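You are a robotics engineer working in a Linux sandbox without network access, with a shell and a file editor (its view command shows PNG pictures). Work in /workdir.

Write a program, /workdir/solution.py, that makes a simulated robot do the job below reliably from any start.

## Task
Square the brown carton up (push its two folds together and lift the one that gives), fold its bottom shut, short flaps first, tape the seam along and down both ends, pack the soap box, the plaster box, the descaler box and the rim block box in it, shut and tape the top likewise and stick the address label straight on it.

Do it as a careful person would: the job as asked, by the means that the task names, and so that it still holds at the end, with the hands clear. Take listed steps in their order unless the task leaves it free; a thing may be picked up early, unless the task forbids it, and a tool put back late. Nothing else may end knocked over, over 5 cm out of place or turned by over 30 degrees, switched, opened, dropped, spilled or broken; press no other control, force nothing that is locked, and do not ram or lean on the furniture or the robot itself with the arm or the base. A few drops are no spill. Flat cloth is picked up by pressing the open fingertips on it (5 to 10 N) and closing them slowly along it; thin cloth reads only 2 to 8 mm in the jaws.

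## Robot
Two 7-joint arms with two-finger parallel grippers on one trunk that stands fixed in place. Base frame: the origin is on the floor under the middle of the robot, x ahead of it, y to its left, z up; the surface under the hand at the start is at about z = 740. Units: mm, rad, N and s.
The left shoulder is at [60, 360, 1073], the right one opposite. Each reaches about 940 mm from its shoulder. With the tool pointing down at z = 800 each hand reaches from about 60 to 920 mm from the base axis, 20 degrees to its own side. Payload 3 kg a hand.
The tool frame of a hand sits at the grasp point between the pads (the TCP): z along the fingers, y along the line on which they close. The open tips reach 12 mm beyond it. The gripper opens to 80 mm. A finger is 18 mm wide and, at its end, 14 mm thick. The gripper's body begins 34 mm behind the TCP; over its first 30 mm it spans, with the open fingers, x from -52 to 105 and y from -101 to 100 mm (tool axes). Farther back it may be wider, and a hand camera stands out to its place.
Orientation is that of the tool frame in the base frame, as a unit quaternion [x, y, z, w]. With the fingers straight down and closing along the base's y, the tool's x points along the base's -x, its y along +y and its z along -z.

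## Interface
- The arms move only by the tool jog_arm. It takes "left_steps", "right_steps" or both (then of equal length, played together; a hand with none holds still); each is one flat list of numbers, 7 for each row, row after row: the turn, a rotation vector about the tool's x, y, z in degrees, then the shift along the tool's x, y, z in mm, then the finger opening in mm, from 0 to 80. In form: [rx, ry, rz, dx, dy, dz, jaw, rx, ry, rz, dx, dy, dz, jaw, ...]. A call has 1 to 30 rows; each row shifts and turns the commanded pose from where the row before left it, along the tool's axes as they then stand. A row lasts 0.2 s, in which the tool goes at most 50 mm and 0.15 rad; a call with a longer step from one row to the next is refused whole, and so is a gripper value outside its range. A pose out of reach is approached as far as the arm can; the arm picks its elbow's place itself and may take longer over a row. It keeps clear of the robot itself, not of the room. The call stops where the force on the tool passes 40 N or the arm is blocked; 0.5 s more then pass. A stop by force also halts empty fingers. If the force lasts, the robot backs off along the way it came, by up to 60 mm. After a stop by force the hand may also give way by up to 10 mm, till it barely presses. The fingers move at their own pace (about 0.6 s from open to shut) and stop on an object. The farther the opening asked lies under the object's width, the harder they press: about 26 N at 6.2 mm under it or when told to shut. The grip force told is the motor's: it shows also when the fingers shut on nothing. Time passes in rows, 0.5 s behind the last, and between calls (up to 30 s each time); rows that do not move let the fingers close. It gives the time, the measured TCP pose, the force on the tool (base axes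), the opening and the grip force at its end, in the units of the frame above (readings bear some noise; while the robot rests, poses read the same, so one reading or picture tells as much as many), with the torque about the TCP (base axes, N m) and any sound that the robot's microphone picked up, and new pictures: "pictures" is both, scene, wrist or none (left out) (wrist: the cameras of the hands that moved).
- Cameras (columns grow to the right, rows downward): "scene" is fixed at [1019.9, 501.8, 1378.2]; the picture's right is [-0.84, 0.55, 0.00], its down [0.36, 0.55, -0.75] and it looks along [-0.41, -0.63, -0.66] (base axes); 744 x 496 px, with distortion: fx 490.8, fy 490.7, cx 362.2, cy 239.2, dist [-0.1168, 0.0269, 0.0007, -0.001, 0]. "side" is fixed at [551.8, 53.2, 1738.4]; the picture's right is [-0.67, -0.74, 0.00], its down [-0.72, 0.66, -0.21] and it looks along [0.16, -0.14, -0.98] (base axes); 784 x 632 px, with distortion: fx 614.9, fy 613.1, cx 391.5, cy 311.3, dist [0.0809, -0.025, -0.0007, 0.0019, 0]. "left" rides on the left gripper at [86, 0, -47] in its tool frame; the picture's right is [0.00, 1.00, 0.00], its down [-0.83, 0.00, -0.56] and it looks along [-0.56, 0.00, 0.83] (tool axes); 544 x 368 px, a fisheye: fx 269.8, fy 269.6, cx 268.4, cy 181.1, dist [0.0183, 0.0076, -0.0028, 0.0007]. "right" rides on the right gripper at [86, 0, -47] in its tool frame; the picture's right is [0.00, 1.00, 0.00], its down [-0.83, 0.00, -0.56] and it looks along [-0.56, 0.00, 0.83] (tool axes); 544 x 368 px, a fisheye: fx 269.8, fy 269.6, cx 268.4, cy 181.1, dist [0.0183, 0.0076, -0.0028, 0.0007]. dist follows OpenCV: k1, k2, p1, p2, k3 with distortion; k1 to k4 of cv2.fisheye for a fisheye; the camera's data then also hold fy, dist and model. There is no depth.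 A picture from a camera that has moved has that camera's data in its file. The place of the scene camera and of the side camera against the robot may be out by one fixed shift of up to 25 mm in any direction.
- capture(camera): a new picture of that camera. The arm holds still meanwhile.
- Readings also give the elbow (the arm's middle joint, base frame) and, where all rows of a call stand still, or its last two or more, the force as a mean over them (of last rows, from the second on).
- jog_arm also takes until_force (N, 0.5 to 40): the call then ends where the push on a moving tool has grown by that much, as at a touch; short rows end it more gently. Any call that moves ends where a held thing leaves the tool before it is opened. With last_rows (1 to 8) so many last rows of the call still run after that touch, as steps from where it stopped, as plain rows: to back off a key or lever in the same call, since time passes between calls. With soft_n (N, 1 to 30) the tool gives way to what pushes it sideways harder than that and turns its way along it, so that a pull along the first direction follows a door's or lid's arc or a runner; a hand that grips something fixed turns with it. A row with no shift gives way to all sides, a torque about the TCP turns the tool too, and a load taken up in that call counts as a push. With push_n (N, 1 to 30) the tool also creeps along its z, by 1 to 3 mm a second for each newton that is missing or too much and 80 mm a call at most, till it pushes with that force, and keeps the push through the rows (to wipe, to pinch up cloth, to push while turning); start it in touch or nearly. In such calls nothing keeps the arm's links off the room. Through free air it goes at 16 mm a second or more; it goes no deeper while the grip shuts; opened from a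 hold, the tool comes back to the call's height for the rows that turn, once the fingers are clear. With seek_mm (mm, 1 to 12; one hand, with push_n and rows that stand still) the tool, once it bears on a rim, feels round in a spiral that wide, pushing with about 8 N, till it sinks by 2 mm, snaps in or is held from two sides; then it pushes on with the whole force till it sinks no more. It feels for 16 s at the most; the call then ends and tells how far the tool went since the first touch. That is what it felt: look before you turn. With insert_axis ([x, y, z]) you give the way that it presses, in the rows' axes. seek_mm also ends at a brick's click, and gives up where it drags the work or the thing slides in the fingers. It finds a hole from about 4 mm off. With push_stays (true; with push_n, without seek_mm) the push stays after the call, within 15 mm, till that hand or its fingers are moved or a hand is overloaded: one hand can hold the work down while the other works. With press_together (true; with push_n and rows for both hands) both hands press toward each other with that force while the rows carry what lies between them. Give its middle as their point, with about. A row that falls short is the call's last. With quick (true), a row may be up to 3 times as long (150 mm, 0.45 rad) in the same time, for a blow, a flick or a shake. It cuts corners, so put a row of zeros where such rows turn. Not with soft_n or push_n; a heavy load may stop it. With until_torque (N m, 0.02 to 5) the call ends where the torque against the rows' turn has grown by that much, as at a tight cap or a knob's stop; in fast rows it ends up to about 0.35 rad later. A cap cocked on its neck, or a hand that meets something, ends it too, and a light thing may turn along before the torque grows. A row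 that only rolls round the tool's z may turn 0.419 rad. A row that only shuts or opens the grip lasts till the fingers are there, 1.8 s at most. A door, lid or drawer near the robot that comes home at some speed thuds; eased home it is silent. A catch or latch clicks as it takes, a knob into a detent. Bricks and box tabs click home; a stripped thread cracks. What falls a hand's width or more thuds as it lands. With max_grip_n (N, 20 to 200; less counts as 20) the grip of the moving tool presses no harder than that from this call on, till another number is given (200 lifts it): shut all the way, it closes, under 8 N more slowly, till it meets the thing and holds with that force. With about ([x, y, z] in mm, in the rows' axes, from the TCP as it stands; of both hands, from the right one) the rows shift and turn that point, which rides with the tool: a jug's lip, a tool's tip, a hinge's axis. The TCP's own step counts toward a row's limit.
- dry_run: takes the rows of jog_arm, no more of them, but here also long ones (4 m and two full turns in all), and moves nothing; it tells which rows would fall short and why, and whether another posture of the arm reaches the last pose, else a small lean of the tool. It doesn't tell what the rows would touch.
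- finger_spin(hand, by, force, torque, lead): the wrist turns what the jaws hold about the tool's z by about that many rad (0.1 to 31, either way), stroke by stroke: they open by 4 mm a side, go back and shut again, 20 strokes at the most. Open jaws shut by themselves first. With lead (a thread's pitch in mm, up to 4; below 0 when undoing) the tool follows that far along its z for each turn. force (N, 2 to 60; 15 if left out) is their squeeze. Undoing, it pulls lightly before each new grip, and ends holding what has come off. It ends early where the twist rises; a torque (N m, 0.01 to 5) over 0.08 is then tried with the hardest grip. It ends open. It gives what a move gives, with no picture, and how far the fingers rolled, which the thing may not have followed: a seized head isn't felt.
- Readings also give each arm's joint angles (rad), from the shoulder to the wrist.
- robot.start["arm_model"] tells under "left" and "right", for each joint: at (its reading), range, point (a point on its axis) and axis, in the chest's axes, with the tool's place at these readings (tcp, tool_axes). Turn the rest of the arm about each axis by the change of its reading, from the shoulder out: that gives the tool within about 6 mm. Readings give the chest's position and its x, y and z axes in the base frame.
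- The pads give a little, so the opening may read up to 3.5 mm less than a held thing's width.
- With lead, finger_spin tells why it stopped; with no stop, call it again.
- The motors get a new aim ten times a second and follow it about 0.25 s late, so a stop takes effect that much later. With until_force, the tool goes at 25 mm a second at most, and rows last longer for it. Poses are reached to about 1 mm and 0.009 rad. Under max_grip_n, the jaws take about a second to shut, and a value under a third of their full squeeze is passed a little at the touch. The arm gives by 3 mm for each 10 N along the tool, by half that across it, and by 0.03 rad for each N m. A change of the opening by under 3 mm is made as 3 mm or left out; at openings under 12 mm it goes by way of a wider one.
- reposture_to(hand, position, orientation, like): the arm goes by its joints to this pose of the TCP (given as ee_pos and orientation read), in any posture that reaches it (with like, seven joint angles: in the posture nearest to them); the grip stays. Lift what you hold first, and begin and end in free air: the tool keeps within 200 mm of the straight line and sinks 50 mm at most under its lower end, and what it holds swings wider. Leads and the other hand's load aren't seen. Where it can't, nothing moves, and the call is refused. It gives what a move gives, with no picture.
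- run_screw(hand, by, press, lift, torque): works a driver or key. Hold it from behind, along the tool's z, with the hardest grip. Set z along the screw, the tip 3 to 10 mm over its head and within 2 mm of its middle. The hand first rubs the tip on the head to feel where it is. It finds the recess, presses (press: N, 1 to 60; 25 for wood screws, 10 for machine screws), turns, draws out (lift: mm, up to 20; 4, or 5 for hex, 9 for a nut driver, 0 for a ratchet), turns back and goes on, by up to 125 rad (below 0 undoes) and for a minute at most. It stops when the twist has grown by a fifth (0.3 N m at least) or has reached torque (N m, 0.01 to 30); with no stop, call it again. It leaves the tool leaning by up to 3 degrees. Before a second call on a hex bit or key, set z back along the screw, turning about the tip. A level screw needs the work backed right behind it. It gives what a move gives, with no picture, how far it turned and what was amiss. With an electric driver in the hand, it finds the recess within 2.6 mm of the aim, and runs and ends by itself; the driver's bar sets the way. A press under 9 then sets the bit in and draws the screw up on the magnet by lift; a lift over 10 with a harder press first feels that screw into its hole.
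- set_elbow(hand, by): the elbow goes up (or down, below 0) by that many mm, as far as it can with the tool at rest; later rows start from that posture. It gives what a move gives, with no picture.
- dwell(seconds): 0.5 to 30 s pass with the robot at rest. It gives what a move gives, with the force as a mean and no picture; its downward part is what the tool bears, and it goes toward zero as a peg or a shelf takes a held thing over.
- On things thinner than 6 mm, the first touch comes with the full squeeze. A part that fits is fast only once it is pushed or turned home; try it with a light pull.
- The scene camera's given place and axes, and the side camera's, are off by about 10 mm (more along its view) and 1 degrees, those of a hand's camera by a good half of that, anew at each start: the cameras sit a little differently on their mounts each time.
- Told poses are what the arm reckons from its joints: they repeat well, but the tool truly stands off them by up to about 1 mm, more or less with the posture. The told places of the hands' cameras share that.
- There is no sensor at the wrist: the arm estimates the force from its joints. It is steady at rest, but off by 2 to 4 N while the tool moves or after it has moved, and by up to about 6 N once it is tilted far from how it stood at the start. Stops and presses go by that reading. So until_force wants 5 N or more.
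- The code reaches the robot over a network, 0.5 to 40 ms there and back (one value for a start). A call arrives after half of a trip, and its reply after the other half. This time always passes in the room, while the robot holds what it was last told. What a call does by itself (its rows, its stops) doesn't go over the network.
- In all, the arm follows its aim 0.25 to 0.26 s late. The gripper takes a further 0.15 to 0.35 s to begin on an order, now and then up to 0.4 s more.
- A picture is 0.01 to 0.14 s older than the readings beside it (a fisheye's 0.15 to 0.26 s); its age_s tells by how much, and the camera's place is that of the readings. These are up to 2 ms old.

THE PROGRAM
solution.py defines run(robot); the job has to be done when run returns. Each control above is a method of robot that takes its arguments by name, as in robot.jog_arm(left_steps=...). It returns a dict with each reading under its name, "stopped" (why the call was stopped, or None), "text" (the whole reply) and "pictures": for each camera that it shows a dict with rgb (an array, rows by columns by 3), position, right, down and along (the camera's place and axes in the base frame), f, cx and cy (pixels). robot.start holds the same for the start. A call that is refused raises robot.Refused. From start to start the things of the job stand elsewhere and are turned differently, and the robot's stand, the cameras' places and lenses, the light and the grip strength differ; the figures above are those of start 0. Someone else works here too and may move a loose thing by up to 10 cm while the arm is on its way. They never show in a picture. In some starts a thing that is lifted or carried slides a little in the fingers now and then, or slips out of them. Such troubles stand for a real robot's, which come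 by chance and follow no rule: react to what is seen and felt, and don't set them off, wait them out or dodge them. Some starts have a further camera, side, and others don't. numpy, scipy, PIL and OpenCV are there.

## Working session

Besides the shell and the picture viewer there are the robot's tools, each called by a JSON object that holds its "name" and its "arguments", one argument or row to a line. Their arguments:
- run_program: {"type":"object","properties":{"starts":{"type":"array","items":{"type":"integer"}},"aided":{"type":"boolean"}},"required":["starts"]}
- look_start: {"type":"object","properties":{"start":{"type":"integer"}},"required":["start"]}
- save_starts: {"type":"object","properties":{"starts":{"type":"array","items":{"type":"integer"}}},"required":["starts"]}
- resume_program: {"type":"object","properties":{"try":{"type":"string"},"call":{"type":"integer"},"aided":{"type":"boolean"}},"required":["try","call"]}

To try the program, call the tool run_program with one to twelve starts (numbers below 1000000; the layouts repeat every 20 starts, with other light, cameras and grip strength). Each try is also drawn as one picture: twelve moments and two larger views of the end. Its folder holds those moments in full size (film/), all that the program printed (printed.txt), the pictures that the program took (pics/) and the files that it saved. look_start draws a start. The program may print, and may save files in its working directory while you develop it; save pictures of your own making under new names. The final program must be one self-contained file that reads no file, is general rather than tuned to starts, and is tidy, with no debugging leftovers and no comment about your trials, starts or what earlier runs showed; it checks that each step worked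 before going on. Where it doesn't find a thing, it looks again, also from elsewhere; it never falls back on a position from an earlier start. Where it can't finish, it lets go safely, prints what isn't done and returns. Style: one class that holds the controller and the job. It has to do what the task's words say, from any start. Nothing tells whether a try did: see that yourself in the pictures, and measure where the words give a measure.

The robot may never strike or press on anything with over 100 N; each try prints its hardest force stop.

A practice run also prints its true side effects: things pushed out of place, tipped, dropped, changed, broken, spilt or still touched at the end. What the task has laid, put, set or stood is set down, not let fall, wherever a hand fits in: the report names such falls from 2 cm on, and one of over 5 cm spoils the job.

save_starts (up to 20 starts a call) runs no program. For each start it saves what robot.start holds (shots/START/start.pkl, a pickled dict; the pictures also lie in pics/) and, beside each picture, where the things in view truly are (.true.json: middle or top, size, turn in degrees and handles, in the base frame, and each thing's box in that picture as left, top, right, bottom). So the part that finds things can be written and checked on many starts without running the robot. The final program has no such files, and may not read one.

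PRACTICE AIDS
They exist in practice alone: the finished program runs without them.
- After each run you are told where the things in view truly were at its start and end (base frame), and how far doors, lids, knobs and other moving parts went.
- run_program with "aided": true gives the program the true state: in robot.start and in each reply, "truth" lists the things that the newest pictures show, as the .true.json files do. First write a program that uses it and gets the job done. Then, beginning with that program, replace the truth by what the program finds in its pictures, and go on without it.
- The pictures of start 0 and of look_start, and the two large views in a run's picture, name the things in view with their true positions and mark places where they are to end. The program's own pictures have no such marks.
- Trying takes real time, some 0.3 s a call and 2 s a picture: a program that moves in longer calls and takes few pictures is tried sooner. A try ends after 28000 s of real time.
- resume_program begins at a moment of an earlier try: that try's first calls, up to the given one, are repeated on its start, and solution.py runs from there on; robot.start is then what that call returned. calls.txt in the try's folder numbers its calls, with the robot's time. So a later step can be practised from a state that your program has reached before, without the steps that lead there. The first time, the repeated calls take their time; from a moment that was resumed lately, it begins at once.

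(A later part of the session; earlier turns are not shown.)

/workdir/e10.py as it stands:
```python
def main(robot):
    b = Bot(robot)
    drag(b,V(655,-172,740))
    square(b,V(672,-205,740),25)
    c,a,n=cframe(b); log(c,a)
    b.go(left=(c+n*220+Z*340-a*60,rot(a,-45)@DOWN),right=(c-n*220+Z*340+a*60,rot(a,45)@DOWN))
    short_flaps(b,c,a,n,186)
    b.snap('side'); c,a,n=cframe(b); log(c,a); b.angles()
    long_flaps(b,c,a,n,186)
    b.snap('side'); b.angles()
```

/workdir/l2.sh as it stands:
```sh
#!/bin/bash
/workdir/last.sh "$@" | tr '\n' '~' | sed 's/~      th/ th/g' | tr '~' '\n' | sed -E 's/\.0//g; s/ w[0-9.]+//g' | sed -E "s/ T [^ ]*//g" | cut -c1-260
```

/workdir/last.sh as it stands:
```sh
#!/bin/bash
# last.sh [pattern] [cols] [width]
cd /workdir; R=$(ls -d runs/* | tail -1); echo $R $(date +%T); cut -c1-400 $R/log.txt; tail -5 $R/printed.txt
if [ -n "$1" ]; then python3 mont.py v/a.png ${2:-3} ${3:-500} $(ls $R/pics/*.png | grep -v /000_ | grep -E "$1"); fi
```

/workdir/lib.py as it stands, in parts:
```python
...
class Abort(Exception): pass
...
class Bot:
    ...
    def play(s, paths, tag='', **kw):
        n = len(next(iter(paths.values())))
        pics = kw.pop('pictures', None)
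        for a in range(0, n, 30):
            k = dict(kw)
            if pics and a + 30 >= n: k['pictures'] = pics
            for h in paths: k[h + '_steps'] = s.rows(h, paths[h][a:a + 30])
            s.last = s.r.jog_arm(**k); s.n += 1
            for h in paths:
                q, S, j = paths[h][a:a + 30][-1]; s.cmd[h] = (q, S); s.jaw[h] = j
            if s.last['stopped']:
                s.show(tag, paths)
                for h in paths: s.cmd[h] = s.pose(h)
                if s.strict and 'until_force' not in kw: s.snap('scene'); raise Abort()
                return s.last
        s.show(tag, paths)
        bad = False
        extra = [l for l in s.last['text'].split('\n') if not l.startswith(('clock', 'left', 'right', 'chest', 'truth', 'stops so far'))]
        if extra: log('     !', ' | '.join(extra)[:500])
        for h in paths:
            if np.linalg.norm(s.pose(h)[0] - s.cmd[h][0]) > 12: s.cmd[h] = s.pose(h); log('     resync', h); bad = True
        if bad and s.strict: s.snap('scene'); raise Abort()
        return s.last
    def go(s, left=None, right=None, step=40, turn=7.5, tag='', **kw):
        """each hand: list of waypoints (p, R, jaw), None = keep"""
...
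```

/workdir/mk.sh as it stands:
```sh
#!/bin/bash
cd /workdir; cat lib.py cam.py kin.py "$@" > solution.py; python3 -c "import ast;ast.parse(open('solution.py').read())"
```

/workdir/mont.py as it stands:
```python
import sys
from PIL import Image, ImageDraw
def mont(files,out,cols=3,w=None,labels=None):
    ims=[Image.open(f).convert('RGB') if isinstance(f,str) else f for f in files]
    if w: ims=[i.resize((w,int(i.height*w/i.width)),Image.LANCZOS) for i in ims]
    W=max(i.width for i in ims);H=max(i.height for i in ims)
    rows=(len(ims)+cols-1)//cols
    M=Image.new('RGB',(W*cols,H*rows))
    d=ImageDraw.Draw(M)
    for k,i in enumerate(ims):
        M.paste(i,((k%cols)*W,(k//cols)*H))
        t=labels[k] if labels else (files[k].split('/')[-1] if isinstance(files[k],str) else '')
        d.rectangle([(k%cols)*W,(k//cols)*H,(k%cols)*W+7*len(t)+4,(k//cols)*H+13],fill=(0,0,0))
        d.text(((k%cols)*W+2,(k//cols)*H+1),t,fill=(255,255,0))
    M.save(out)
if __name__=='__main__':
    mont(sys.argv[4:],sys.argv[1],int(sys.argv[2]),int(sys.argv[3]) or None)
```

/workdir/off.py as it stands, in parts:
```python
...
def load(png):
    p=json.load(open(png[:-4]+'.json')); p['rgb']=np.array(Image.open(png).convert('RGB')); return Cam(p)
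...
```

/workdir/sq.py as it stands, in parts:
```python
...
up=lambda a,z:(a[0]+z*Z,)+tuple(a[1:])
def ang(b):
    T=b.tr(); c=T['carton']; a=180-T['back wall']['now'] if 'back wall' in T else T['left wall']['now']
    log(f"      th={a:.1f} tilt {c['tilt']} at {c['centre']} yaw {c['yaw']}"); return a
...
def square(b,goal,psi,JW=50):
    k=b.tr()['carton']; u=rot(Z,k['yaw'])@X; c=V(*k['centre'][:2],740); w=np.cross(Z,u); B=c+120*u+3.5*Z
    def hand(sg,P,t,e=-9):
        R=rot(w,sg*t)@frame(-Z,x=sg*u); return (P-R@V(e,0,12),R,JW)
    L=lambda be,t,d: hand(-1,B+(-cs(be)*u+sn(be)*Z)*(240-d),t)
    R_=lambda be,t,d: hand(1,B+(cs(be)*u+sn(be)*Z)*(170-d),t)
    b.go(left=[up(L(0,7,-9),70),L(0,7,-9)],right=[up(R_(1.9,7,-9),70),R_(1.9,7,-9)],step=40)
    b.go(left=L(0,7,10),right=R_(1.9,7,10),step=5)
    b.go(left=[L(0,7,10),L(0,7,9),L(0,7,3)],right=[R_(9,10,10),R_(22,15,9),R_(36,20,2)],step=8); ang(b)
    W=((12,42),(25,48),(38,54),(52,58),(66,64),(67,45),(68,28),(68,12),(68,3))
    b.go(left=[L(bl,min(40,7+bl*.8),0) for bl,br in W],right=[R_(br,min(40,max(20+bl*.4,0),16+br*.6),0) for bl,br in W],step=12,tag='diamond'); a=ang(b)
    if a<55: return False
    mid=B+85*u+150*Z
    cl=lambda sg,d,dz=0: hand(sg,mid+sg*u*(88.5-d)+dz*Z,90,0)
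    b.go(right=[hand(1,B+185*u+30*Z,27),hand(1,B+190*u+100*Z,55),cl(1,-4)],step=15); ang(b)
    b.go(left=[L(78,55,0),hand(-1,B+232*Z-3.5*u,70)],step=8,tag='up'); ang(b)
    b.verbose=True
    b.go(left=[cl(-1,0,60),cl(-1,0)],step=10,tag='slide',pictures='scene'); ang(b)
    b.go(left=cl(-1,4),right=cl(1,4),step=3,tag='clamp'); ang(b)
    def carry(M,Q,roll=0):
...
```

View /workdir/v/card.png

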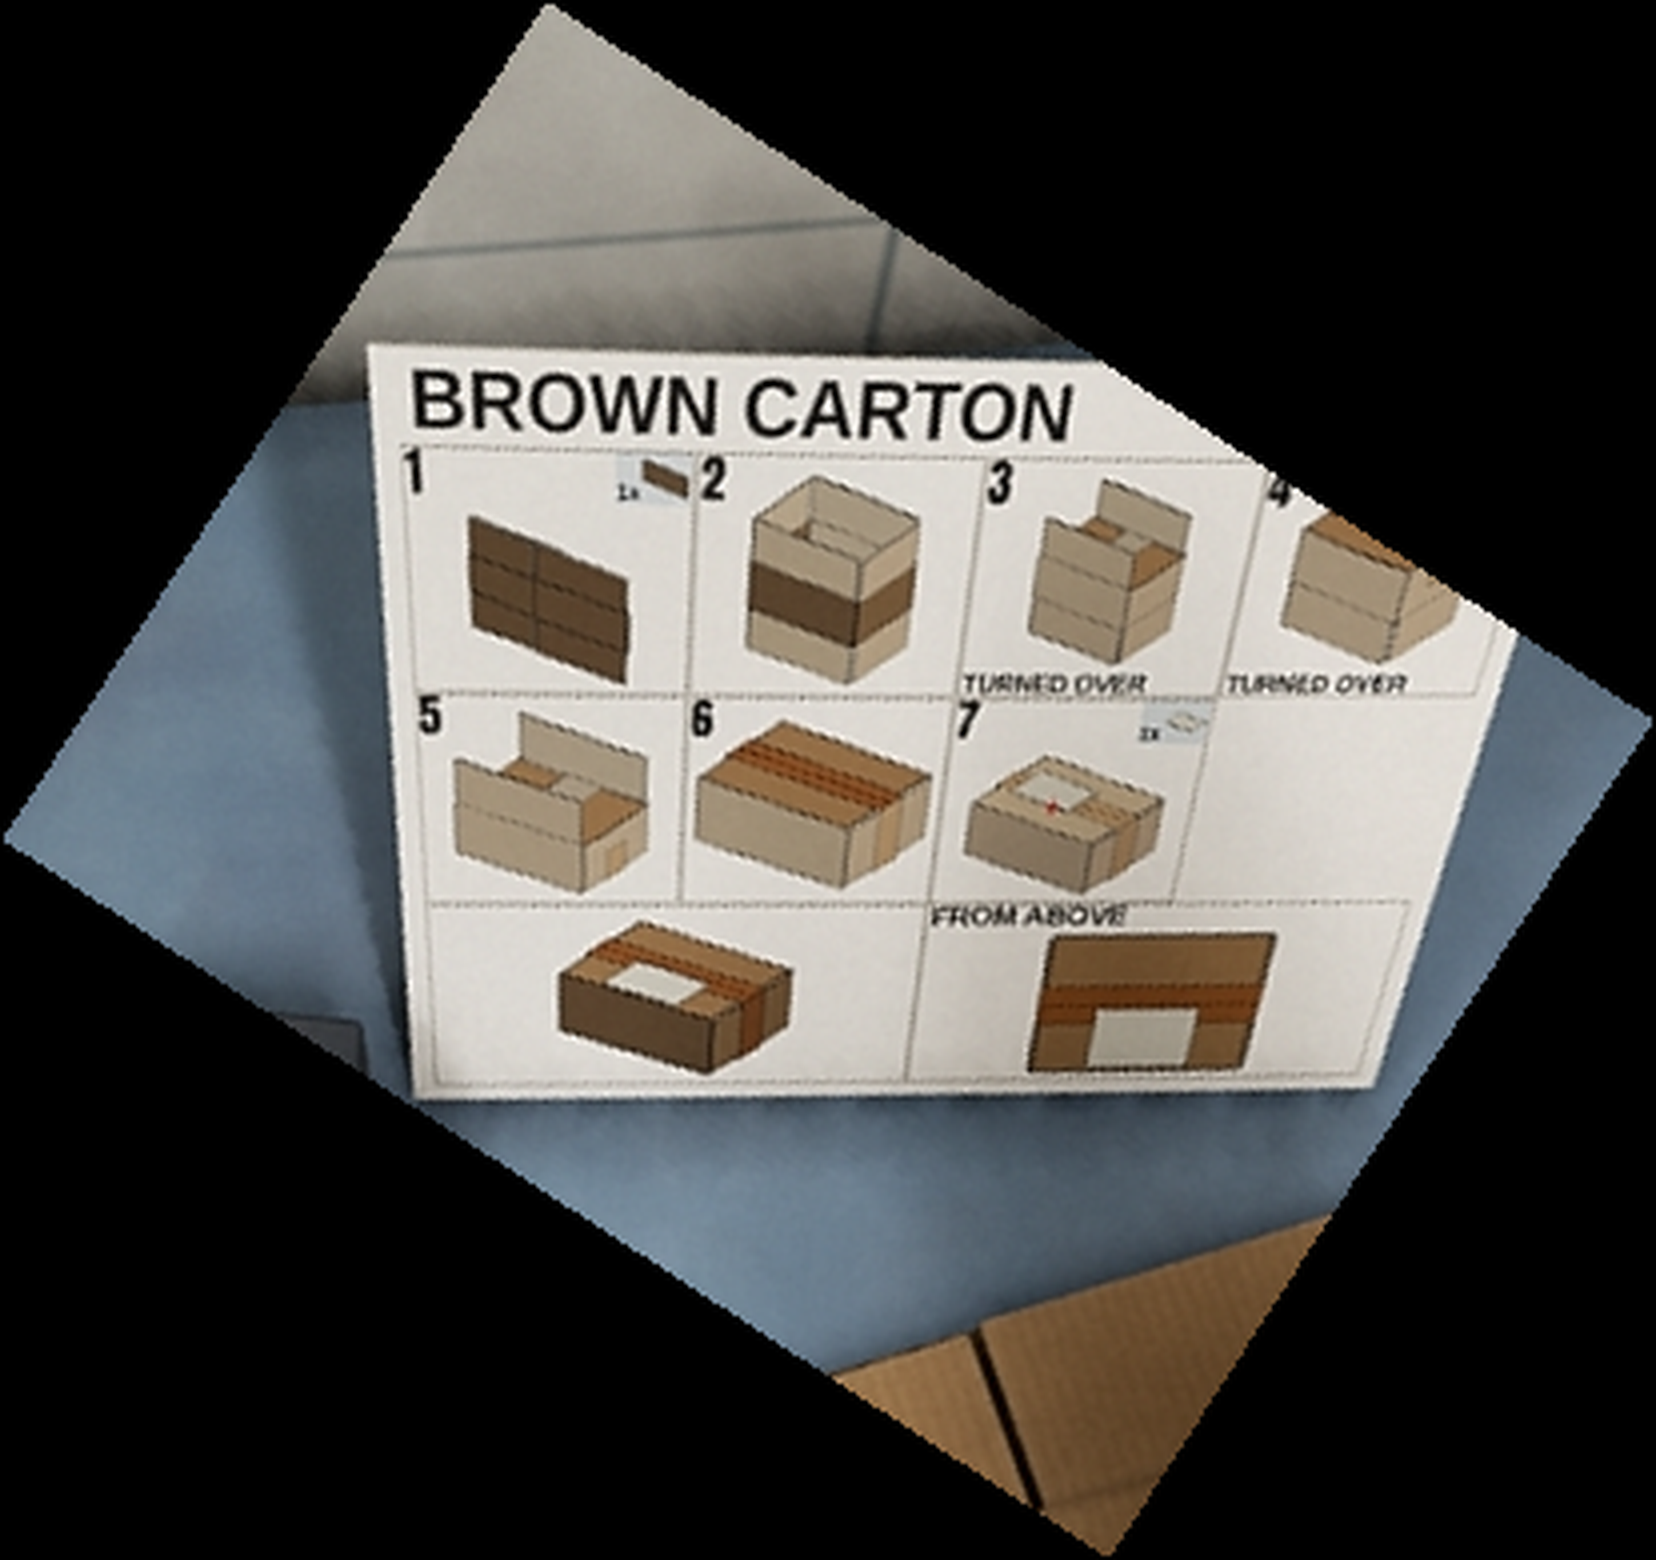

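```bash
cd /workdir; python3 -c "
import json
t=json.load(open('shots/8/pics/000_side.true.json'))
for k,v in t.items():
    if isinstance(v,list):
        for a in v: print(a)
    else: print(k,v)
" | cut -c1-420; ls runs/00[2-7]*/pics | tr '\n' ' '
```

```text
time_s 0.0
{'name': 'brown carton', 'centre': [760.0, -165.0, 742.0], 'size': [240.0, 101.0, 4.0], 'yaw': -90.0, 'tilt': 0, 'foot_top_z': [740.0, 743.0]}
{'name': 'soap box', 'centre': [770.0, 40.0, 755.0], 'size': [85.0, 54.0, 30.0], 'yaw': -87.0, 'tilt': 0, 'foot_top_z': [740.0, 770.0], 'box': [287, 302, 344, 347]}
{'name': 'brown carton inside', 'top': [715.0, -165.0, 828.0], 'size': [228.0, 158.0], 'yaw': -90.0}
{'name': 'plaster box', 'centre': [770.0, 165.0, 753.0], 'size': [90.0, 52.0, 26.0], 'yaw': -94.0, 'tilt': 0, 'foot_top_z': [740.0, 766.0], 'box': [216, 323, 275, 362]}
{'name': 'descaler box', 'centre': [675.0, 40.0, 757.0], 'size': [80.0, 48.0, 34.0], 'yaw': -92.0, 'tilt': 0, 'foot_top_z': [740.0, 774.0], 'box': [301, 359, 354, 397]}
{'name': 'rim block box', 'centre': [675.0, 165.0, 756.0], 'size': [88.0, 50.0, 32.0], 'yaw': -85.0, 'tilt': 0, 'foot_top_z': [740.0, 772.0], 'box': [225, 373, 288, 419]}
{'name': 'address label', 'centre': [895.0, 70.0, 815.0], 'size': [76.0, 114.0, 0.0], 'yaw': -90.0, 'tilt': 0, 'foot_top_z': [814.0, 816.0], 'box': [247, 215, 306, 291]}
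{'name': 'brown carton back bottom flap', 'centre': [666.0, -335.0, 752.0], 'handles': [[631.0, -374.0, 752.0]], 'moves': 'turns', 'axis': [0.0, -1.0, 0.0], 'pivot': [709.0, -335.0, 752.0], 'now': 0.0, 'shut_open': [90.0, 0.0], 'box': [468, 290, 613, 371]}
{'name': 'brown carton right bottom flap', 'centre': [670.0, -370.0, 745.0], 'handles': [[635.0, -343.0, 744.0]], 'moves': 'turns', 'axis': [0.0, 1.0, -0.03], 'pivot': [713.0, -370.0, 745.0], 'now': -0.0, 'shut_open': [90.0, 0.0]}
{'name': 'brown carton back wall', 'centre': [760.0, -335.0, 752.0], 'moves': 'turns', 'axis': [-1.0, 0.0, 0.0], 'pivot': [760.0, -455.0, 750.0], 'now': 178.0, 'shut_open': [90.0, 0.0], 'box': [450, 235, 601, 324]}
{'name': 'brown carton front bottom flap', 'centre': [666.0, -165.0, 742.0], 'handles': [[631.0, -126.0, 742.0]], 'moves': 'turns', 'axis': [0.0, 1.0, 0.0], 'pivot': [709.0, -165.0, 742.0], 'now': 0.0, 'shut_open': [90.0, 0.0], 'box': [385, 323, 508, 395]}
{'name': 'brown carton right wall', 'centre': [760.0, -370.0, 745.0], 'moves': 'turns', 'axis': [-1.0, 0.0, 0.0], 'pivot': [760.0, -285.0, 743.0], 'now': 2.0, 'shut_open': [90.0, 0.0]}
{'name': 'brown carton left bottom flap', 'centre': [670.0, -130.0, 749.0], 'handles': [[635.0, -157.0, 750.0]], 'moves': 'turns', 'axis': [0.0, -1.0, 0.03], 'pivot': [713.0, -130.0, 749.0], 'now': 0.0, 'shut_open': [90.0, 0.0], 'box': [373, 322, 477, 393]}
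{'name': 'brown carton left wall', 'centre': [760.0, -130.0, 749.0], 'moves': 'turns', 'axis': [-1.0, 0.0, 0.0], 'pivot': [760.0, -215.0, 750.0], 'now': 2.0, 'shut_open': [90.0, 0.0], 'box': [358, 270, 465, 346]}
{'name': 'label feeder', 'centre': [921.0, 70.0, 777.0], 'size': [120.0, 118.0, 75.0], 'yaw': -90.0, 'tilt': 0, 'foot_top_z': [740.0, 815.0], 'box': [232, 198, 320, 284]}
{'name': 'brown carton back top flap', 'centre': [854.0, -335.0, 752.0], 'handles': [[889.0, -335.0, 752.0]], 'moves': 'turns', 'axis': [0.0, 1.0, 0.0], 'pivot': [811.0, -335.0, 752.0], 'now': 0.0, 'shut_open': [90.0, 0.0], 'box': [440, 190, 581, 267]}
runs/002_start8/pics: 000_left.json 000_left.png 000_right.json 000_right.png 000_scene.json 000_scene.png 000_side.json 000_side.png 003_right.json 003_right.png 005_right.json 005_right.png 008_right.json 008_right.png 010_right.json 010_right.png 013_right.json 013_right.png 014_scene.json 014_scene.png 015_side.json 015_side.png 018_left.json 018_left.png 021_left.json 021_left.png 023_left.json 023_left.png  runs/003_start8/pics: 000_left.json 000_left.png 000_right.json 000_right.png 000_scene.json 000_scene.png 000_side.json 000_side.png 011_right.json 011_right.png 013_right.json 013_right.png 014_right.json 014_right.png 017_side.json 017_side.png 020_left.json 020_left.png 024_left.json 024_left.png 026_left.json 026_left.png 029_left.json 029_left.png  runs/004_start8/pics: 000_left.json 000_left.png 000_right.json 000_right.png 000_scene.json 000_scene.png 000_side.json 000_side.png 001_side.json 001_side.png 002_scene.json 002_scene.png 008_scene.json 008_scene.png 010_left.json 010_left.png 010_right.json 010_right.png 010_scene.json 010_scene.png 013_scene.json 013_scene.png 015_scene.json 015_scene.png 017_scene.json 017_scene.png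 020_scene.json 020_scene.png 022_scene.json 022_scene.png 025_scene.json 025_scene.png  runs/005_start8/pics: 012_left.json 012_left.png 012_right.json 012_right.png 012_scene.json 012_scene.png 015_right.json 015_right.png 021_left.json 021_left.png 021_right.json 021_right.png 021_scene.json 021_scene.png 027_left.json 027_left.png 027_right.json 027_right.png 027_scene.json 027_scene.png 029_right.json 029_right.png 029_scene.json 029_scene.png 032_scene.json 032_scene.png  runs/006_start8/pics: 000_left.json 000_left.png 000_right.json 000_right.png 000_scene.json 000_scene.png 000_side.json 000_side.png 002_right.json 002_right.png 006_scene.json 006_scene.png 011_left.json 011_left.png 011_scene.json 011_scene.png  runs/007_start8/pics: 011_left.json 011_left.png 011_scene.json 011_scene.png 015_left.json 015_left.png 020_left.json 020_left.png 023_left.json 023_left.png 
```

```bash
cd /workdir; python3 mont.py v/a.png 3 544 runs/003_start8/pics/011_right.png runs/003_start8/pics/013_right.png runs/003_start8/pics/014_right.png runs/007_start8/pics/011_left.png runs/007_start8/pics/015_left.png runs/007_start8/pics/023_left.png; cat runs/007_start8/log.txt | cut -c1-200 | head -40
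```

```text
[1] 16s hang | r 710,-298,1013 F -0.1,0.8,-2.1 w22.1
[2] 22s  | l 634,-148,841 F -0.4,4.3,-3.7 w79.9
     gun in tool: centre [-45.  17.   2.] handle [48.  0. -6.] yaw 0.0 tilt 90
[3] 23s near | r 709,-298,963 F -0.7,0.5,-2.9 w22.1
     gun in tool: centre [-45.  17.   1.] handle [48.  0. -7.] yaw 1.0 tilt 90
[4] 25s touch STOP:stopped in row 8 (right hand): the force on the tool changed | r 710,-297,952 err 1,-0,20/0 F 0.1,0.0,-2.6 w22.1
     gun in tool: centre [-45.  17.   1.] handle [47.  0. -7.] yaw 0.0 tilt 90
z 769.5182682155548
[5] 26s press | r 709,-296,952 err -0,0,3/0 F 0.3,-0.4,4.1 w22.1
     gun in tool: centre [-45.  18.   1.] handle [48. -0. -7.] yaw 0.0 tilt 90
[7] 27s x720 | r 689,-296,952 err 0,1,3/1 F 1.8,0.5,4.7 w22.1
     gun in tool: centre [-45.  17.   1.] handle [48. -0. -7.] yaw 0.0 tilt 90
[8] 29s x690 | r 659,-296,952 err 0,1,3/1 F 2.1,0.8,3.7 w22.1
     gun in tool: centre [-46.  17.   1.] handle [48. -0. -7.] yaw 0.0 tilt 90
[9] 31s x660 | r 629,-296,952 err -0,1,3/0 F 0.7,0.6,3.5 w22.1
     gun in tool: centre [-46.  17.   1.] handle [48.  0. -6.] yaw 0.0 tilt 90
     TR  fB0 kB0 lB0 fT-0 kT0 lT0 kW178 lW2 gun=661,-299,915 y0 t90
[11] 33s lift | r 628,-297,979 F -0.1,0.4,-3.3 w22.1
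     gun in tool: centre [-45.  17.   1.] handle [48. -0. -7.] yaw -1.0 tilt 90
     TR  fB0 kB0 lB0 fT0 kT0 lT0 kW178 lW2 gun=660,-300,942 y-1 t90
```

View /workdir/v/a.png

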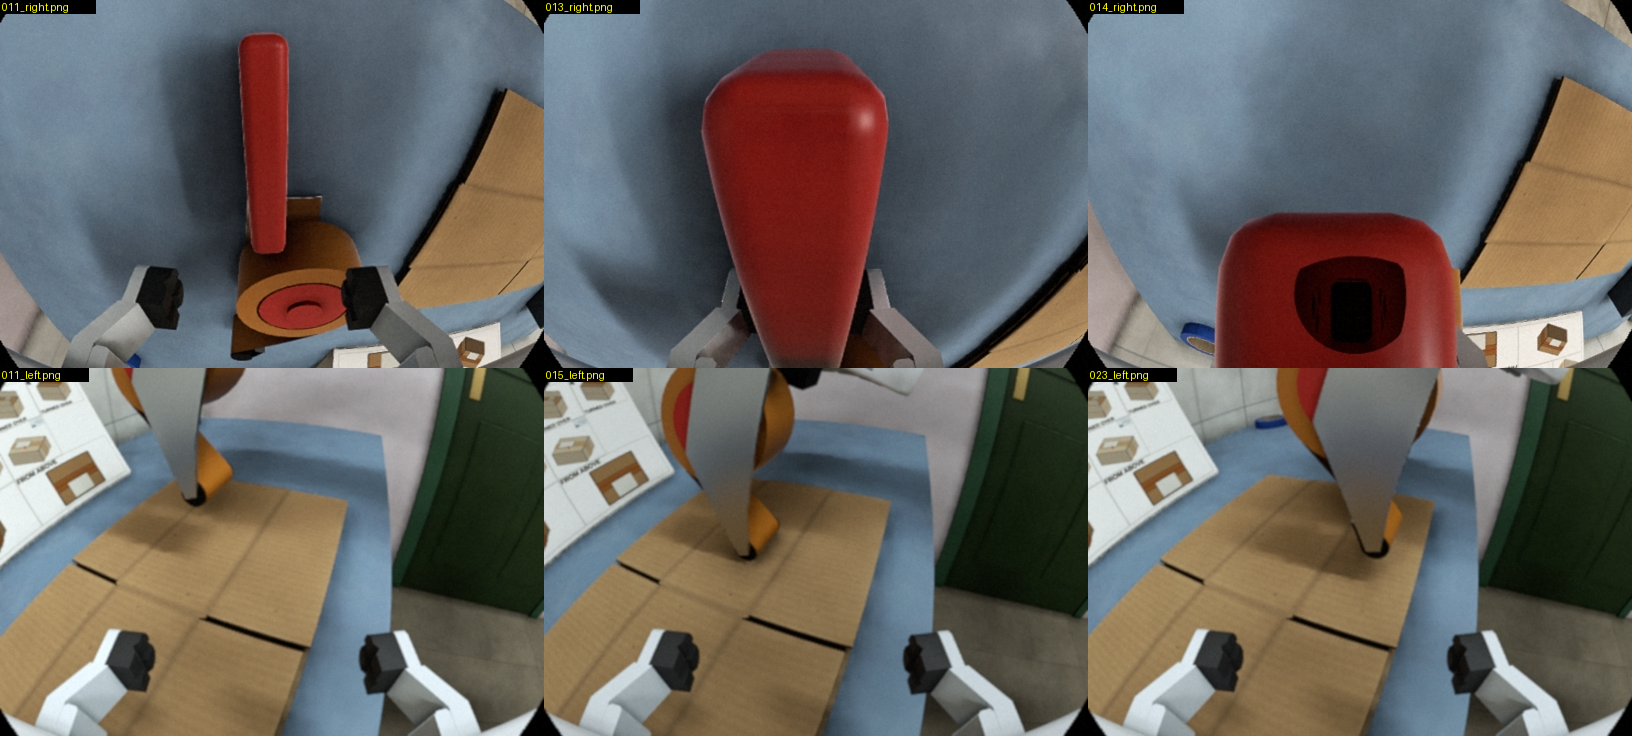

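```bash
cd /workdir; python3 mont.py v/a.png 3 544 runs/002_start8/pics/003_right.png runs/002_start8/pics/005_right.png runs/002_start8/pics/008_right.png runs/002_start8/pics/010_right.png runs/003_start8/pics/020_left.png runs/003_start8/pics/024_left.png runs/003_start8/pics/026_left.png runs/003_start8/pics/029_left.png runs/006_start8/pics/011_left.png
```

```text
(no output)
```

View /workdir/v/a.png

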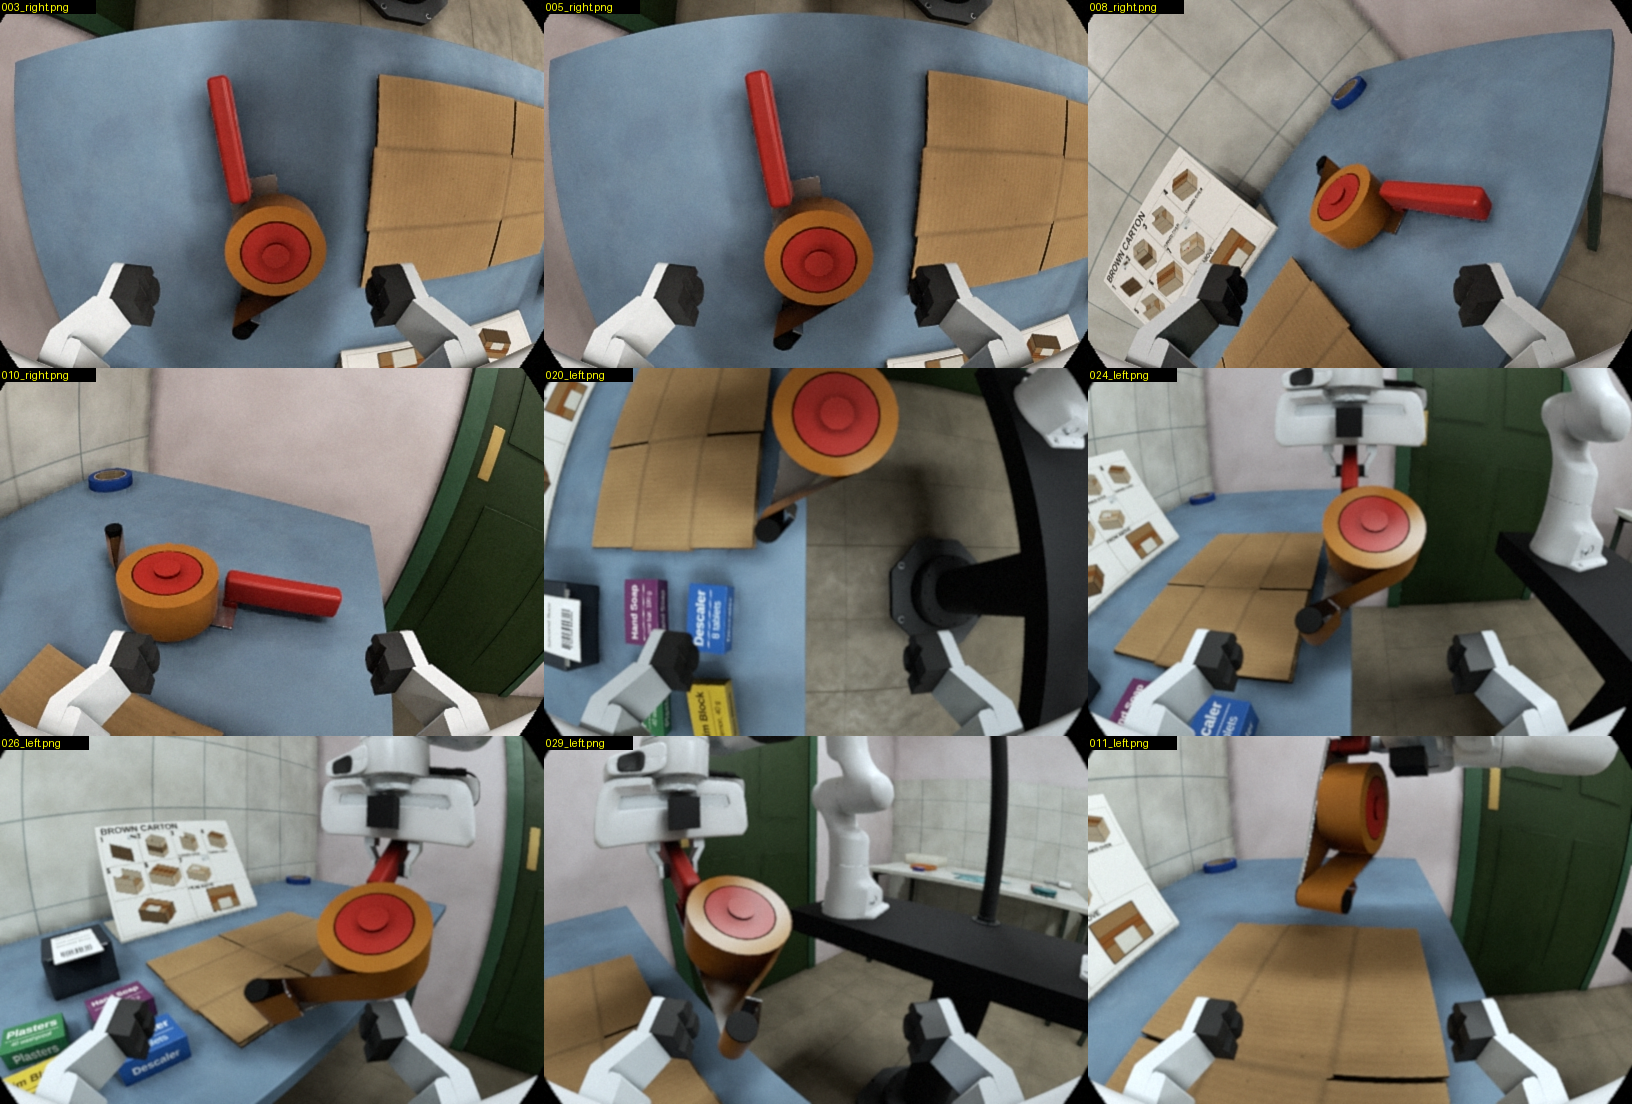

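```bash
cd /workdir; python3 - <<'E'
s=open('sq.py').read()
old=s[s.index("    b.go(left=[up(L(0,7,-9),70)"):s.index("    W=((12,42)")]
new='''    R0=lambda d,z=-9: up(R_(1.9,-5,d),-6)
    L0=lambda d: up(L(0,5,d),-1)
    b.go(left=[up(L0(-9),70),L0(-9)],right=[up(R0(-9),70),R0(-9)],step=40)
    b.go(left=L0(12),right=R0(12),step=5)
    b.go(left=[L0(12),L0(12),L0(10),L0(3)],right=[up(R_(6,-4,12),-6),up(R_(12,2,12),-6),up(R_(22,12,9),-4),R_(36,20,2)],step=8); a=ang(b)
    if a<20: raise Abort()
'''
s=s.replace(old,new).replace("    if a<55: return False","    if a<55: raise Abort()")
open('sq.py','w').write(s)
E
./mk.sh sq.py fl.py e10.py
```

```text
(no output)
```

{"name": "resume_program", "arguments": {
  "try": "008_start8",
  "call": 5,
  "aided": true
}}

```text
start 8: the program ran to its end; ended at 23 s after 9 calls; force stops 0; side effects: supplies is still touched; supplies right is still touched; supplies back is still touched; supplies left is still touched; picture: runs/018_start8/film.png
truly, at the start (base frame, mm): brown carton middle [760.0, -165.0, 742.0], turned -90.0 degrees; soap box middle [770.0, 40.0, 755.0], turned -87.0 degrees; brown carton inside top [715.0, -165.0, 828.0], turned -90.0 degrees; plaster box middle [770.0, 165.0, 753.0], turned -94.0 degrees; descaler box middle [675.0, 40.0, 757.0], turned -92.0 degrees; rim block box middle [675.0, 165.0, 756.0], turned -85.0 degrees; address label middle [895.0, 70.0, 815.0], turned -90.0 degrees; brown carton back bottom flap middle [666.0, -335.0, 752.0], turned to 0.0 degrees (shut 90.0, open 0.0); brown carton right bottom flap middle [670.0, -370.0, 745.0], turned to -0.0 degrees (shut 90.0, open 0.0); brown carton back wall middle [760.0, -335.0, 752.0], turned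 to 178.0 degrees (shut 90.0, open 0.0); brown carton front bottom flap middle [666.0, -165.0, 742.0], turned to 0.0 degrees (shut 90.0, open 0.0); brown carton right wall middle [760.0, -370.0, 745.0], turned to 2.0 degrees (shut 90.0, open 0.0); brown carton left bottom flap middle [670.0, -130.0, 749.0], turned to 0.0 degrees (shut 90.0, open 0.0); brown carton left wall middle [760.0, -130.0, 749.0], turned to 2.0 degrees (shut 90.0, open 0.0); label feeder middle [921.0, 70.0, 777.0], turned -90.0 degrees; brown carton back top flap middle [854.0, -335.0, 752.0], turned to 0.0 degrees (shut 90.0, open 0.0)
truly, at the end (base frame, mm): brown carton middle [668.0, -174.0, 742.0], turned -95.0 degrees; soap box middle [770.0, 40.0, 755.0], turned -87.0 degrees; brown carton inside top [624.0, -170.0, 828.0], turned -95.0 degrees; plaster box middle [770.0, 165.0, 753.0], turned -94.0 degrees; descaler box middle [675.0, 40.0, 757.0], turned -92.0 degrees; rim block box middle [675.0, 165.0, 756.0], turned -85.0 degrees; address label middle [895.0, 70.0, 815.0], turned -90.0 degrees; brown carton right wall middle [649.0, -378.0, 745.0], turned to 2.0 degrees (shut 90.0, open 0.0); brown carton left wall middle [671.0, -139.0, 749.0], turned to 2.0 degrees (shut 90.0, open 0.0); brown carton back wall middle [652.0, -343.0, 752.0], turned to 178.0 degrees (shut 90.0, open 0.0); brown carton right bottom flap middle [559.0, -369.0, 745.0], turned to -0.0 degrees (shut 90.0, open 0.0); brown carton left top flap middle [761.0, -147.0, 749.0], turned to 0.0 degrees (shut 90.0, open 0.0); brown carton left bottom flap middle [582.0, -130.0, 749.0], turned to 0.0 degrees (shut 90.0, open 0.0); brown carton right top flap middle [738.0, -386.0, 745.0], turned to -0.0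 degrees (shut 90.0, open 0.0); brown carton back bottom flap middle [559.0, -334.0, 752.0], turned to 0.0 degrees (shut 90.0, open 0.0); brown carton back top flap middle [746.0, -352.0, 752.0], turned to 0.0 degrees (shut 90.0, open 0.0)
truly, parts that move: brown carton back bottom flap turns from 90 (shut) to 0 (open) degrees: 0 at the start, 0 to 0 on the way, 0 at the end; brown carton right bottom flap turns from 90 (shut) to 0 (open) degrees: -0 at the start, -0 to -0 on the way, -0 at the end; brown carton back wall turns from 90 (shut) to 0 (open) degrees: 178 at the start, 178 to 178 on the way, 178 at the end; brown carton front bottom flap turns from 90 (shut) to 0 (open) degrees: 0 at the start, 0 to 0 on the way, 0 at the end; brown carton right wall turns from 90 (shut) to 0 (open) degrees: 2 at the start, 2 to 2 on the way, 2 at the end; brown carton left bottom flap turns from 90 (shut) to 0 (open) degrees: 0 at the start, 0 to 0 on the way, 0 at the end; brown carton left wall turns from 90 (shut) to 0 (open) degrees: 2 at the start, 2 to 2 on the way, 2 at the end; brown carton back top flap turns from 90 (shut) to 0 (open) degrees: 0 at the start, 0 to 0 on the way, 0 at the end
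```

```bash
cd /workdir; ./l2.sh 'scene|side' 4 400
```

```text
runs/018_start8 23:08:50
[2] 14s  | l 560,150,1000 F -1.5,1.5,-1.2 | r 686,-272,772 F 0,0.3,1.7
[3] 15s  | r 686,-272,765 err 0,0,4/0 F -3,-0.9,6.5
[4] 16s drag | r 647,-253,765 err 1,-0,4/1 F 2.8,-1.6,5.8
[5] 17s  | r 646,-252,841 F 1.2,-0.6,0.1 th=2 tilt 0 at [666, -175, 742] yaw -95
[7] 21s  | l 678,-37,754 F -2.6,1.9,-0.8 | r 637,-480,756 err -2,1,0/1 F 1,0.2,-0.3
[8] 23s  | l 680,-46,754 err 3,12,0/1 F -2,24.5,4.3 | r 638,-470,757 err -3,-10,1/1 F -1,-21.8,0.9
     resync left
ABORT
```

```bash
cd /workdir; sed -i 's/if np.linalg.norm(s.pose(h)\[0\] - s.cmd\[h\]\[0\]) > 12: s.cmd/if np.linalg.norm(s.pose(h)[0] - s.cmd[h][0]) > 8 + np.linalg.norm(s.force(h)) * 0.6: s.cmd/' lib.py; sed -i 's/L0(12)/L0(11)/g; s/R0(12)/R0(11)/; s/R_(6,-4,12)/R_(6,-4,11)/; s/R_(12,2,12)/R_(12,2,11)/' sq.py; sed -i 's/^    drag(b.*$/    b.snap("scene")/' e10.py; ./mk.sh sq.py fl.py e10.py; cat runs/018_start8/calls.txt
```

```text
1 4.1 s jog_arm
2 5.7 s jog_arm
3 6.5 s jog_arm
4 8.8 s jog_arm
5 10.2 s jog_arm
6 10.3 s capture
7 13.8 s jog_arm
8 15.2 s jog_arm
9 16.5 s jog_arm
10 17.4 s jog_arm
11 17.5 s capture
12 21.2 s jog_arm
13 22.7 s jog_arm
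14 22.8 s capture
```

{"name": "resume_program", "arguments": {
  "try": "018_start8",
  "call": 11,
  "aided": true
}}

```text
start 8: the program ran to its end; ended at 57 s after 18 calls; force stops 0; side effects: none; picture: runs/019_start8/film.png
truly, at the start (base frame, mm): brown carton middle [760.0, -165.0, 742.0], turned -90.0 degrees; soap box middle [770.0, 40.0, 755.0], turned -87.0 degrees; brown carton inside top [715.0, -165.0, 828.0], turned -90.0 degrees; plaster box middle [770.0, 165.0, 753.0], turned -94.0 degrees; descaler box middle [675.0, 40.0, 757.0], turned -92.0 degrees; rim block box middle [675.0, 165.0, 756.0], turned -85.0 degrees; address label middle [895.0, 70.0, 815.0], turned -90.0 degrees; brown carton back bottom flap middle [666.0, -335.0, 752.0], turned to 0.0 degrees (shut 90.0, open 0.0); brown carton right bottom flap middle [670.0, -370.0, 745.0], turned to -0.0 degrees (shut 90.0, open 0.0); brown carton back wall middle [760.0, -335.0, 752.0], turned to 178.0 degrees (shut 90.0, open 0.0); brown carton front bottom flap middle [666.0, -165.0, 742.0], turned to 0.0 degrees (shut 90.0, open 0.0); brown carton right wall middle [760.0, -370.0, 745.0], turned to 2.0 degrees (shut 90.0, open 0.0); brown carton left bottom flap middle [670.0, -130.0, 749.0], turned to 0.0 degrees (shut 90.0, open 0.0); brown carton left wall middle [760.0, -130.0, 749.0], turned to 2.0 degrees (shut 90.0, open 0.0); label feeder middle [921.0, 70.0, 777.0], turned -90.0 degrees; brown carton back top flap middle [854.0, -335.0, 752.0], turned to 0.0 degrees (shut 90.0, open 0.0)
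truly, at the end (base frame, mm): brown carton middle [740.0, -148.0, 761.0], turned -127.0 degrees; soap box middle [770.0, 40.0, 755.0], turned -87.0 degrees; brown carton inside top [696.0, -132.0, 846.0], turned -127.0 degrees; plaster box middle [770.0, 165.0, 753.0], turned -94.0 degrees; descaler box middle [675.0, 40.0, 757.0], turned -92.0 degrees; rim block box middle [675.0, 165.0, 756.0], turned -85.0 degrees; address label middle [895.0, 70.0, 815.0], turned -90.0 degrees; brown carton back top flap middle [718.0, -334.0, 819.0], turned to -0.8 degrees (shut 90.0, open 0.0); brown carton back bottom flap middle [568.0, -221.0, 818.0], turned to 0.1 degrees (shut 90.0, open 0.0); brown carton left bottom flap middle [691.0, -64.0, 810.0], turned to -0.1 degrees (shut 90.0, open 0.0); brown carton back wall middle [643.0, -278.0, 818.0], turned to 152.6 degrees (shut 90.0, open 0.0); brown carton left top flap middle [835.0, -171.0, 810.0], turned to 0.3 degrees (shut 90.0, open 0.0); brown carton left wall middle [763.0, -117.0, 810.0], turned to 27.4 degrees (shut 90.0, open 0.0); brown carton front bottom flap middle [665.0, -92.0, 762.0], turned to 1.3 degrees (shut 90.0, open 0.0); brown carton right top flap middle [692.0, -362.0, 769.0], turned to 1.0 degrees (shut 90.0, open 0.0); brown carton front top flap middle [815.0, -204.0, 761.0], turned to 1.1 degrees (shut 90.0, open 0.0)
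truly, parts that move: brown carton back bottom flap turns from 90 (shut) to 0 (open) degrees: 0 at the start, 0 to 0.1 on the way, 0.1 at the end; brown carton right bottom flap turns from 90 (shut) to 0 (open) degrees: -0 at the start, -0 to 0.2 on the way, 0.2 at the end; brown carton back wall turns from 90 (shut) to 0 (open) degrees: 178 at the start, 73.3 to 178 on the way, 152.6 at the end; brown carton front bottom flap turns from 90 (shut) to 0 (open) degrees: 0 at the start, 0 to 1.7 on the way, 1.3 at the end; brown carton right wall turns from 90 (shut) to 0 (open) degrees: 2 at the start, 2 to 106.7 on the way, 88 at the end; brown carton left bottom flap turns from 90 (shut) to 0 (open) degrees: 0 at the start, -0.1 to 0.1 on the way, -0.1 at the end; brown carton left wall turns from 90 (shut) to 0 (open) degrees: 2 at the start, 2 to 106.7 on the way, 27.4 at the end; brown carton back top flap turns from 90 (shut) to 0 (open) degrees: 0 at the start, -3.4 to 0 on the way, -0.8 at the end
```

```bash
cd /workdir; ./l2.sh 'scene|side' 4 400
```

```text
runs/019_start8 23:11:03
[2] 21s  | l 678,-38,756 err 0,-2,2/0 F -2.1,1.6,-1.1 | r 641,-480,757 F 0.4,0.4,-0.7
[3] 23s  | l 680,-47,756 err 4,10,2/0 F -1.8,22.7,1.7 | r 641,-471,757 err -0,-10,1/0 F -2.4,-20.7,1.5
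[4] 26s  | l 679,-48,755 err 2,0,2/0 F -1,5.4,-2.3 | r 643,-443,851 F 0,-4,0.2 th=37.1 tilt 1 at [666, -178, 744] yaw -95
[6] 36s diamond | l 665,-189,973 err 0,1,4/0 F 0.8,5.5,1.3 | r 640,-475,762 F -0.2,0.1,1.5 th=69.4 tilt 69 at [659, -244, 855] yaw -95
[7] 38s  | r 640,-484,895 F 0.8,-0.3,0.9 th=69.2 tilt 69 at [659, -245, 855] yaw -95
[8] 41s up | l 658,-277,974 err 1,-0,3/0 F 0.3,3.7,-4.2 th=88 tilt 88 at [654, -296, 863] yaw -95
[9] 44s slide | l 658,-279,896 err 1,-0,3/0 F 2.9,3.4,-4.1 q 0.2,1.6,1.2,0.9,0.6,0.6,-2.1 th=87.1 tilt 87 at [654, -295, 863] yaw -95
[10] 45s clamp | l 659,-279,897 err 3,4,3/0 F 2.3,11.6,-3.7 q 0.2,1.6,1.2,0.9,0.7,0.7,-2.1 | r 640,-480,894 err 0,-5,1/0 F 0,-9.8,1.9 q -1.3,1.2,0.9,1.6,0.6,1.4,-2.2 th=87.2 tilt 87 at [656, -294, 863] yaw -95
[11] 50s flip | l 713,-122,936 err 0,0,2/1 F 1.9,3.9,-4.3 q -0.1,1.3,0.9,1.2,0.9,0.9,-0.6 | r 686,-314,935 F 0.3,-2,-0.3 q -1,0.9,0.8,1.8,1,1.2,-0.8 th=42.8 tilt 74 at [733, -161, 946] yaw -126
[12] 51s yaw | l 738,-127,888 err 0,0,2/1 F 2.4,4.8,-4.4 q 0,1.5,0.9,0.9,0.9,1,-0.5 | r 661,-309,888 err 0,-0,2/1 F -0.6,-2.8,7.4 q -1,1,0.8,1.9,1,1.2,-0.9 th=19.4 tilt 48 at [738, -163, 916] yaw -131
[13] 53s down | l 738,-126,878 err 0,1,2/1 F 1.9,6,-4.7 q 0,1.5,0.9,0.9,0.8,1,-0.5 | r 661,-308,879 err 0,0,3/1 F -1.7,-0.8,10.4 q -1,1,0.8,1.9,1,1.2,-0.9 th=8.7 tilt 42 at [736, -161, 918] yaw -130
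     TR  fB0 kB0 lB0 fT0 kT-3 lT0 kW171 lW9 ton=736,-161,918 y-130 t42
[14] 54s open | l 745,-113,878 err 1,-0,2/1 F -0.4,2.9,-6.1 q 0,1.5,0.9,0.9,0.8,1,-0.5 | r 655,-322,876 F -0.7,0.9,2.8 q -1,1,0.8,1.9,0.9,1.2,-0.9 th=32.7 tilt 51 at [740, -155, 892] yaw -131
     TR  fB0 kB0 lB0 fT0 kT-1 lT0 kW147 lW33 ton=740,-155,892 y-131 t51
[15] 55s away | l 751,-99,1026 F 1.2,3.4,-3.9 q -0.1,1.2,0.9,1.1,0.9,1,-0.4 | r 648,-335,1026 F 0.1,0.5,0.1 q -1.1,0.7,0.9,2,1.1,1.3,-0.7 th=31.1 tilt 7 at [740, -146, 758] yaw -126
     TR  fB2 kB0 lB-0 rB0 fT1 kT-1 lT0 kW149 lW31 ton=740,-146,758 y-126 t7
[ 696.5 -210.   740. ] [ 0.58778525  0.80901699 -0.        ]
[17] 57s  | l 590,-117,1060 err 107,12,-20/30 F -1.2,1.6,-3.2 q -0.1,0.5,1,1.9,1.1,0.1,-0.5 | r 792,-310,1057 err -118,-19,-23/34 F 0.9,0.5,1.4 q -0.3,1.2,0.6,0.5,0.4,1.9,0.1
     resync left
     resync right
ABORT
```

```bash
cd /workdir; ls runs/019_start8/film; cat runs/015_start8/log.txt | cut -c1-220 | head -40
```

```text
00_0s.png
01_6s.png
02_14s.png
03_18s.png
04_23s.png
05_33s.png
06_38s.png
07_44s.png
08_50s.png
09_54s.png
10_57s.png
11_57s.png
[2] 14s  STOP:stopped in row 15 (right hand): the force on the tool passed | l 560,150,1000 F -1.3,1.3,-1.0 w50.2 | r 686,-271,766 err 0,1,4/0 F 0.7,0.4,2.4 w79.9
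[3] 16s drag | r 647,-253,765 err 1,-0,4/0 F 2.2,-1.7,8.0 w79.9
[4] 16s  | r 645,-253,842 F 1.1,0.4,0.3 w79.9
      th=2.0 tilt 0 at [665.0, -174.0, 742.0] yaw -95.0
[6] 18s  STOP:stopped in row 3 (right hand): the force on the tool passed  | l 560,150,1000 F -1.4,1.7,-2.8 w50.2 | r 657,-259,766 err -0,-0,4/1 F 2.2,0.5,3.0 w79.9
[7] 19s drag | r 655,-256,765 err 1,0,4/0 F 1.8,-1.2,7.5 w79.9
[8] 20s  | r 653,-257,840 F 0.0,-0.6,0.4 w79.9
      th=2.0 tilt 0 at [662.0, -172.0, 742.0] yaw -93.0
[10] 22s  STOP:stopped in row 3 (right hand): the force on the tool passed  | l 560,150,1000 F -1.6,2.4,-2.5 w50.2 | r 657,-257,766 err -0,-0,4/1 F -0.5,0.7,2.3 w79.9
[11] 23s drag | r 655,-257,765 err 1,0,4/0 F 0.4,0.7,8.1 w79.9
[12] 24s  | r 654,-257,841 F 0.8,-1.6,0.6 w79.9
      th=2.0 tilt 0 at [661.0, -172.0, 742.0] yaw -93.0
[13] 27s  | l 668,-33,756 F -1.0,1.8,0.6 w50.2 | r 645,-481,760 F -0.1,-0.1,0.7 w49.8
[14] 29s  | l 670,-44,754 err 3,8,-0/1 F -1.2,19.5,-0.7 w50.2 | r 645,-471,760 err -1,-9,0/1 F -0.2,-17.8,1.0 w49.8
[15] 32s  | l 668,-43,754 err 0,2,-0/0 F -0.9,5.8,-1.1 w50.2 | r 647,-442,851 err 0,-2,0/0 F -0.1,-5.6,1.3 w49.8
      th=35.6 tilt 0 at [660.0, -173.0, 742.0] yaw -93.0
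[16] 33s 12 42 | l 668,-44,802 F -1.1,2.9,-3.2 w50.2 | r 648,-432,864 F 1.2,-2.4,-0.5 w49.8
      th=51.9 tilt 11 at [660.0, -173.0, 768.0] yaw -93.0
[17] 35s 25 48 | l 667,-61,852 F -2.0,6.4,-5.1 w50.2 | r 648,-420,875 F 0.1,-1.9,-0.1 w49.8
      th=71.9 tilt 25 at [660.0, -182.0, 793.0] yaw -93.0
[18] 37s 38 54 | l 665,-88,896 F -0.3,5.1,-3.6 w50.2 | r 649,-406,886 F -0.4,-1.3,-0.1 w49.8
      th=91.5 tilt 38 at [658.0, -196.0, 816.0] yaw -93.0
[19] 38s 52 58 | l 663,-129,936 F -0.5,3.7,-3.5 w50.2 | r 649,-396,891 F 1.0,-2.3,0.1 w49.8
      th=110.1 tilt 52 at [658.0, -216.0, 836.0] yaw -93.0
[20] 40s 66 62 | l 660,-179,966 F 0.9,3.3,-4.0 w50.2 | r 650,-386,897 F -0.4,-1.0,-0.6 w49.8
      th=128.3 tilt 66 at [656.0, -242.0, 851.0] yaw -93.0
[21] 42s 67 45 | l 660,-183,968 F -1.1,3.0,-3.3 w50.2 | r 648,-427,867 F -0.5,0.2,0.4 w49.8
      th=112.2 tilt 67 at [656.0, -243.0, 852.0] yaw -93.0
[22] 44s 68 28 | l 660,-187,970 F -1.1,4.5,-2.2 w50.2 | r 646,-456,826 F -0.1,0.7,1.0 w49.8
      th=96.2 tilt 68 at [656.0, -245.0, 853.0] yaw -93.0
[23] 45s 68 12 | l 660,-187,970 F -1.9,4.9,-0.3 w50.2 | r 645,-473,784 F -0.2,-2.5,2.0 w49.8
      th=80.4 tilt 67 at [656.0, -245.0, 853.0] yaw -93.0
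[24] 46s 68 2 | l 660,-187,971 F -2.2,5.7,1.0 w50.2 | r 644,-475,756 F -0.7,-1.9,0.0 w49.8
      th=70.8 tilt 68 at [656.0, -245.0, 854.0] yaw -93.0
[25] 49s  | r 646,-486,879 err 1,-5,9/4 F 1.3,-2.5,24.1 w49.8
      th=66.2 tilt 66 at [656.0, -247.0, 853.0] yaw -93.0
[26] 53s up | l 656,-274,971 F 1.3,3.9,-3.9 w50.2
      th=88.5 tilt 89 at [654.0, -293.0, 863.0] yaw -93.0
[27] 56s slide | l 655,-277,869 F -0.2,4.4,-1.3 w50.2 T 0.26,0.18,0.19 q 0.2,1.7,1.3,0.9,0.5,0.6,-2.1
      th=87.1 tilt 87 at [654.0, -291.0, 863.0] yaw -93.0
```

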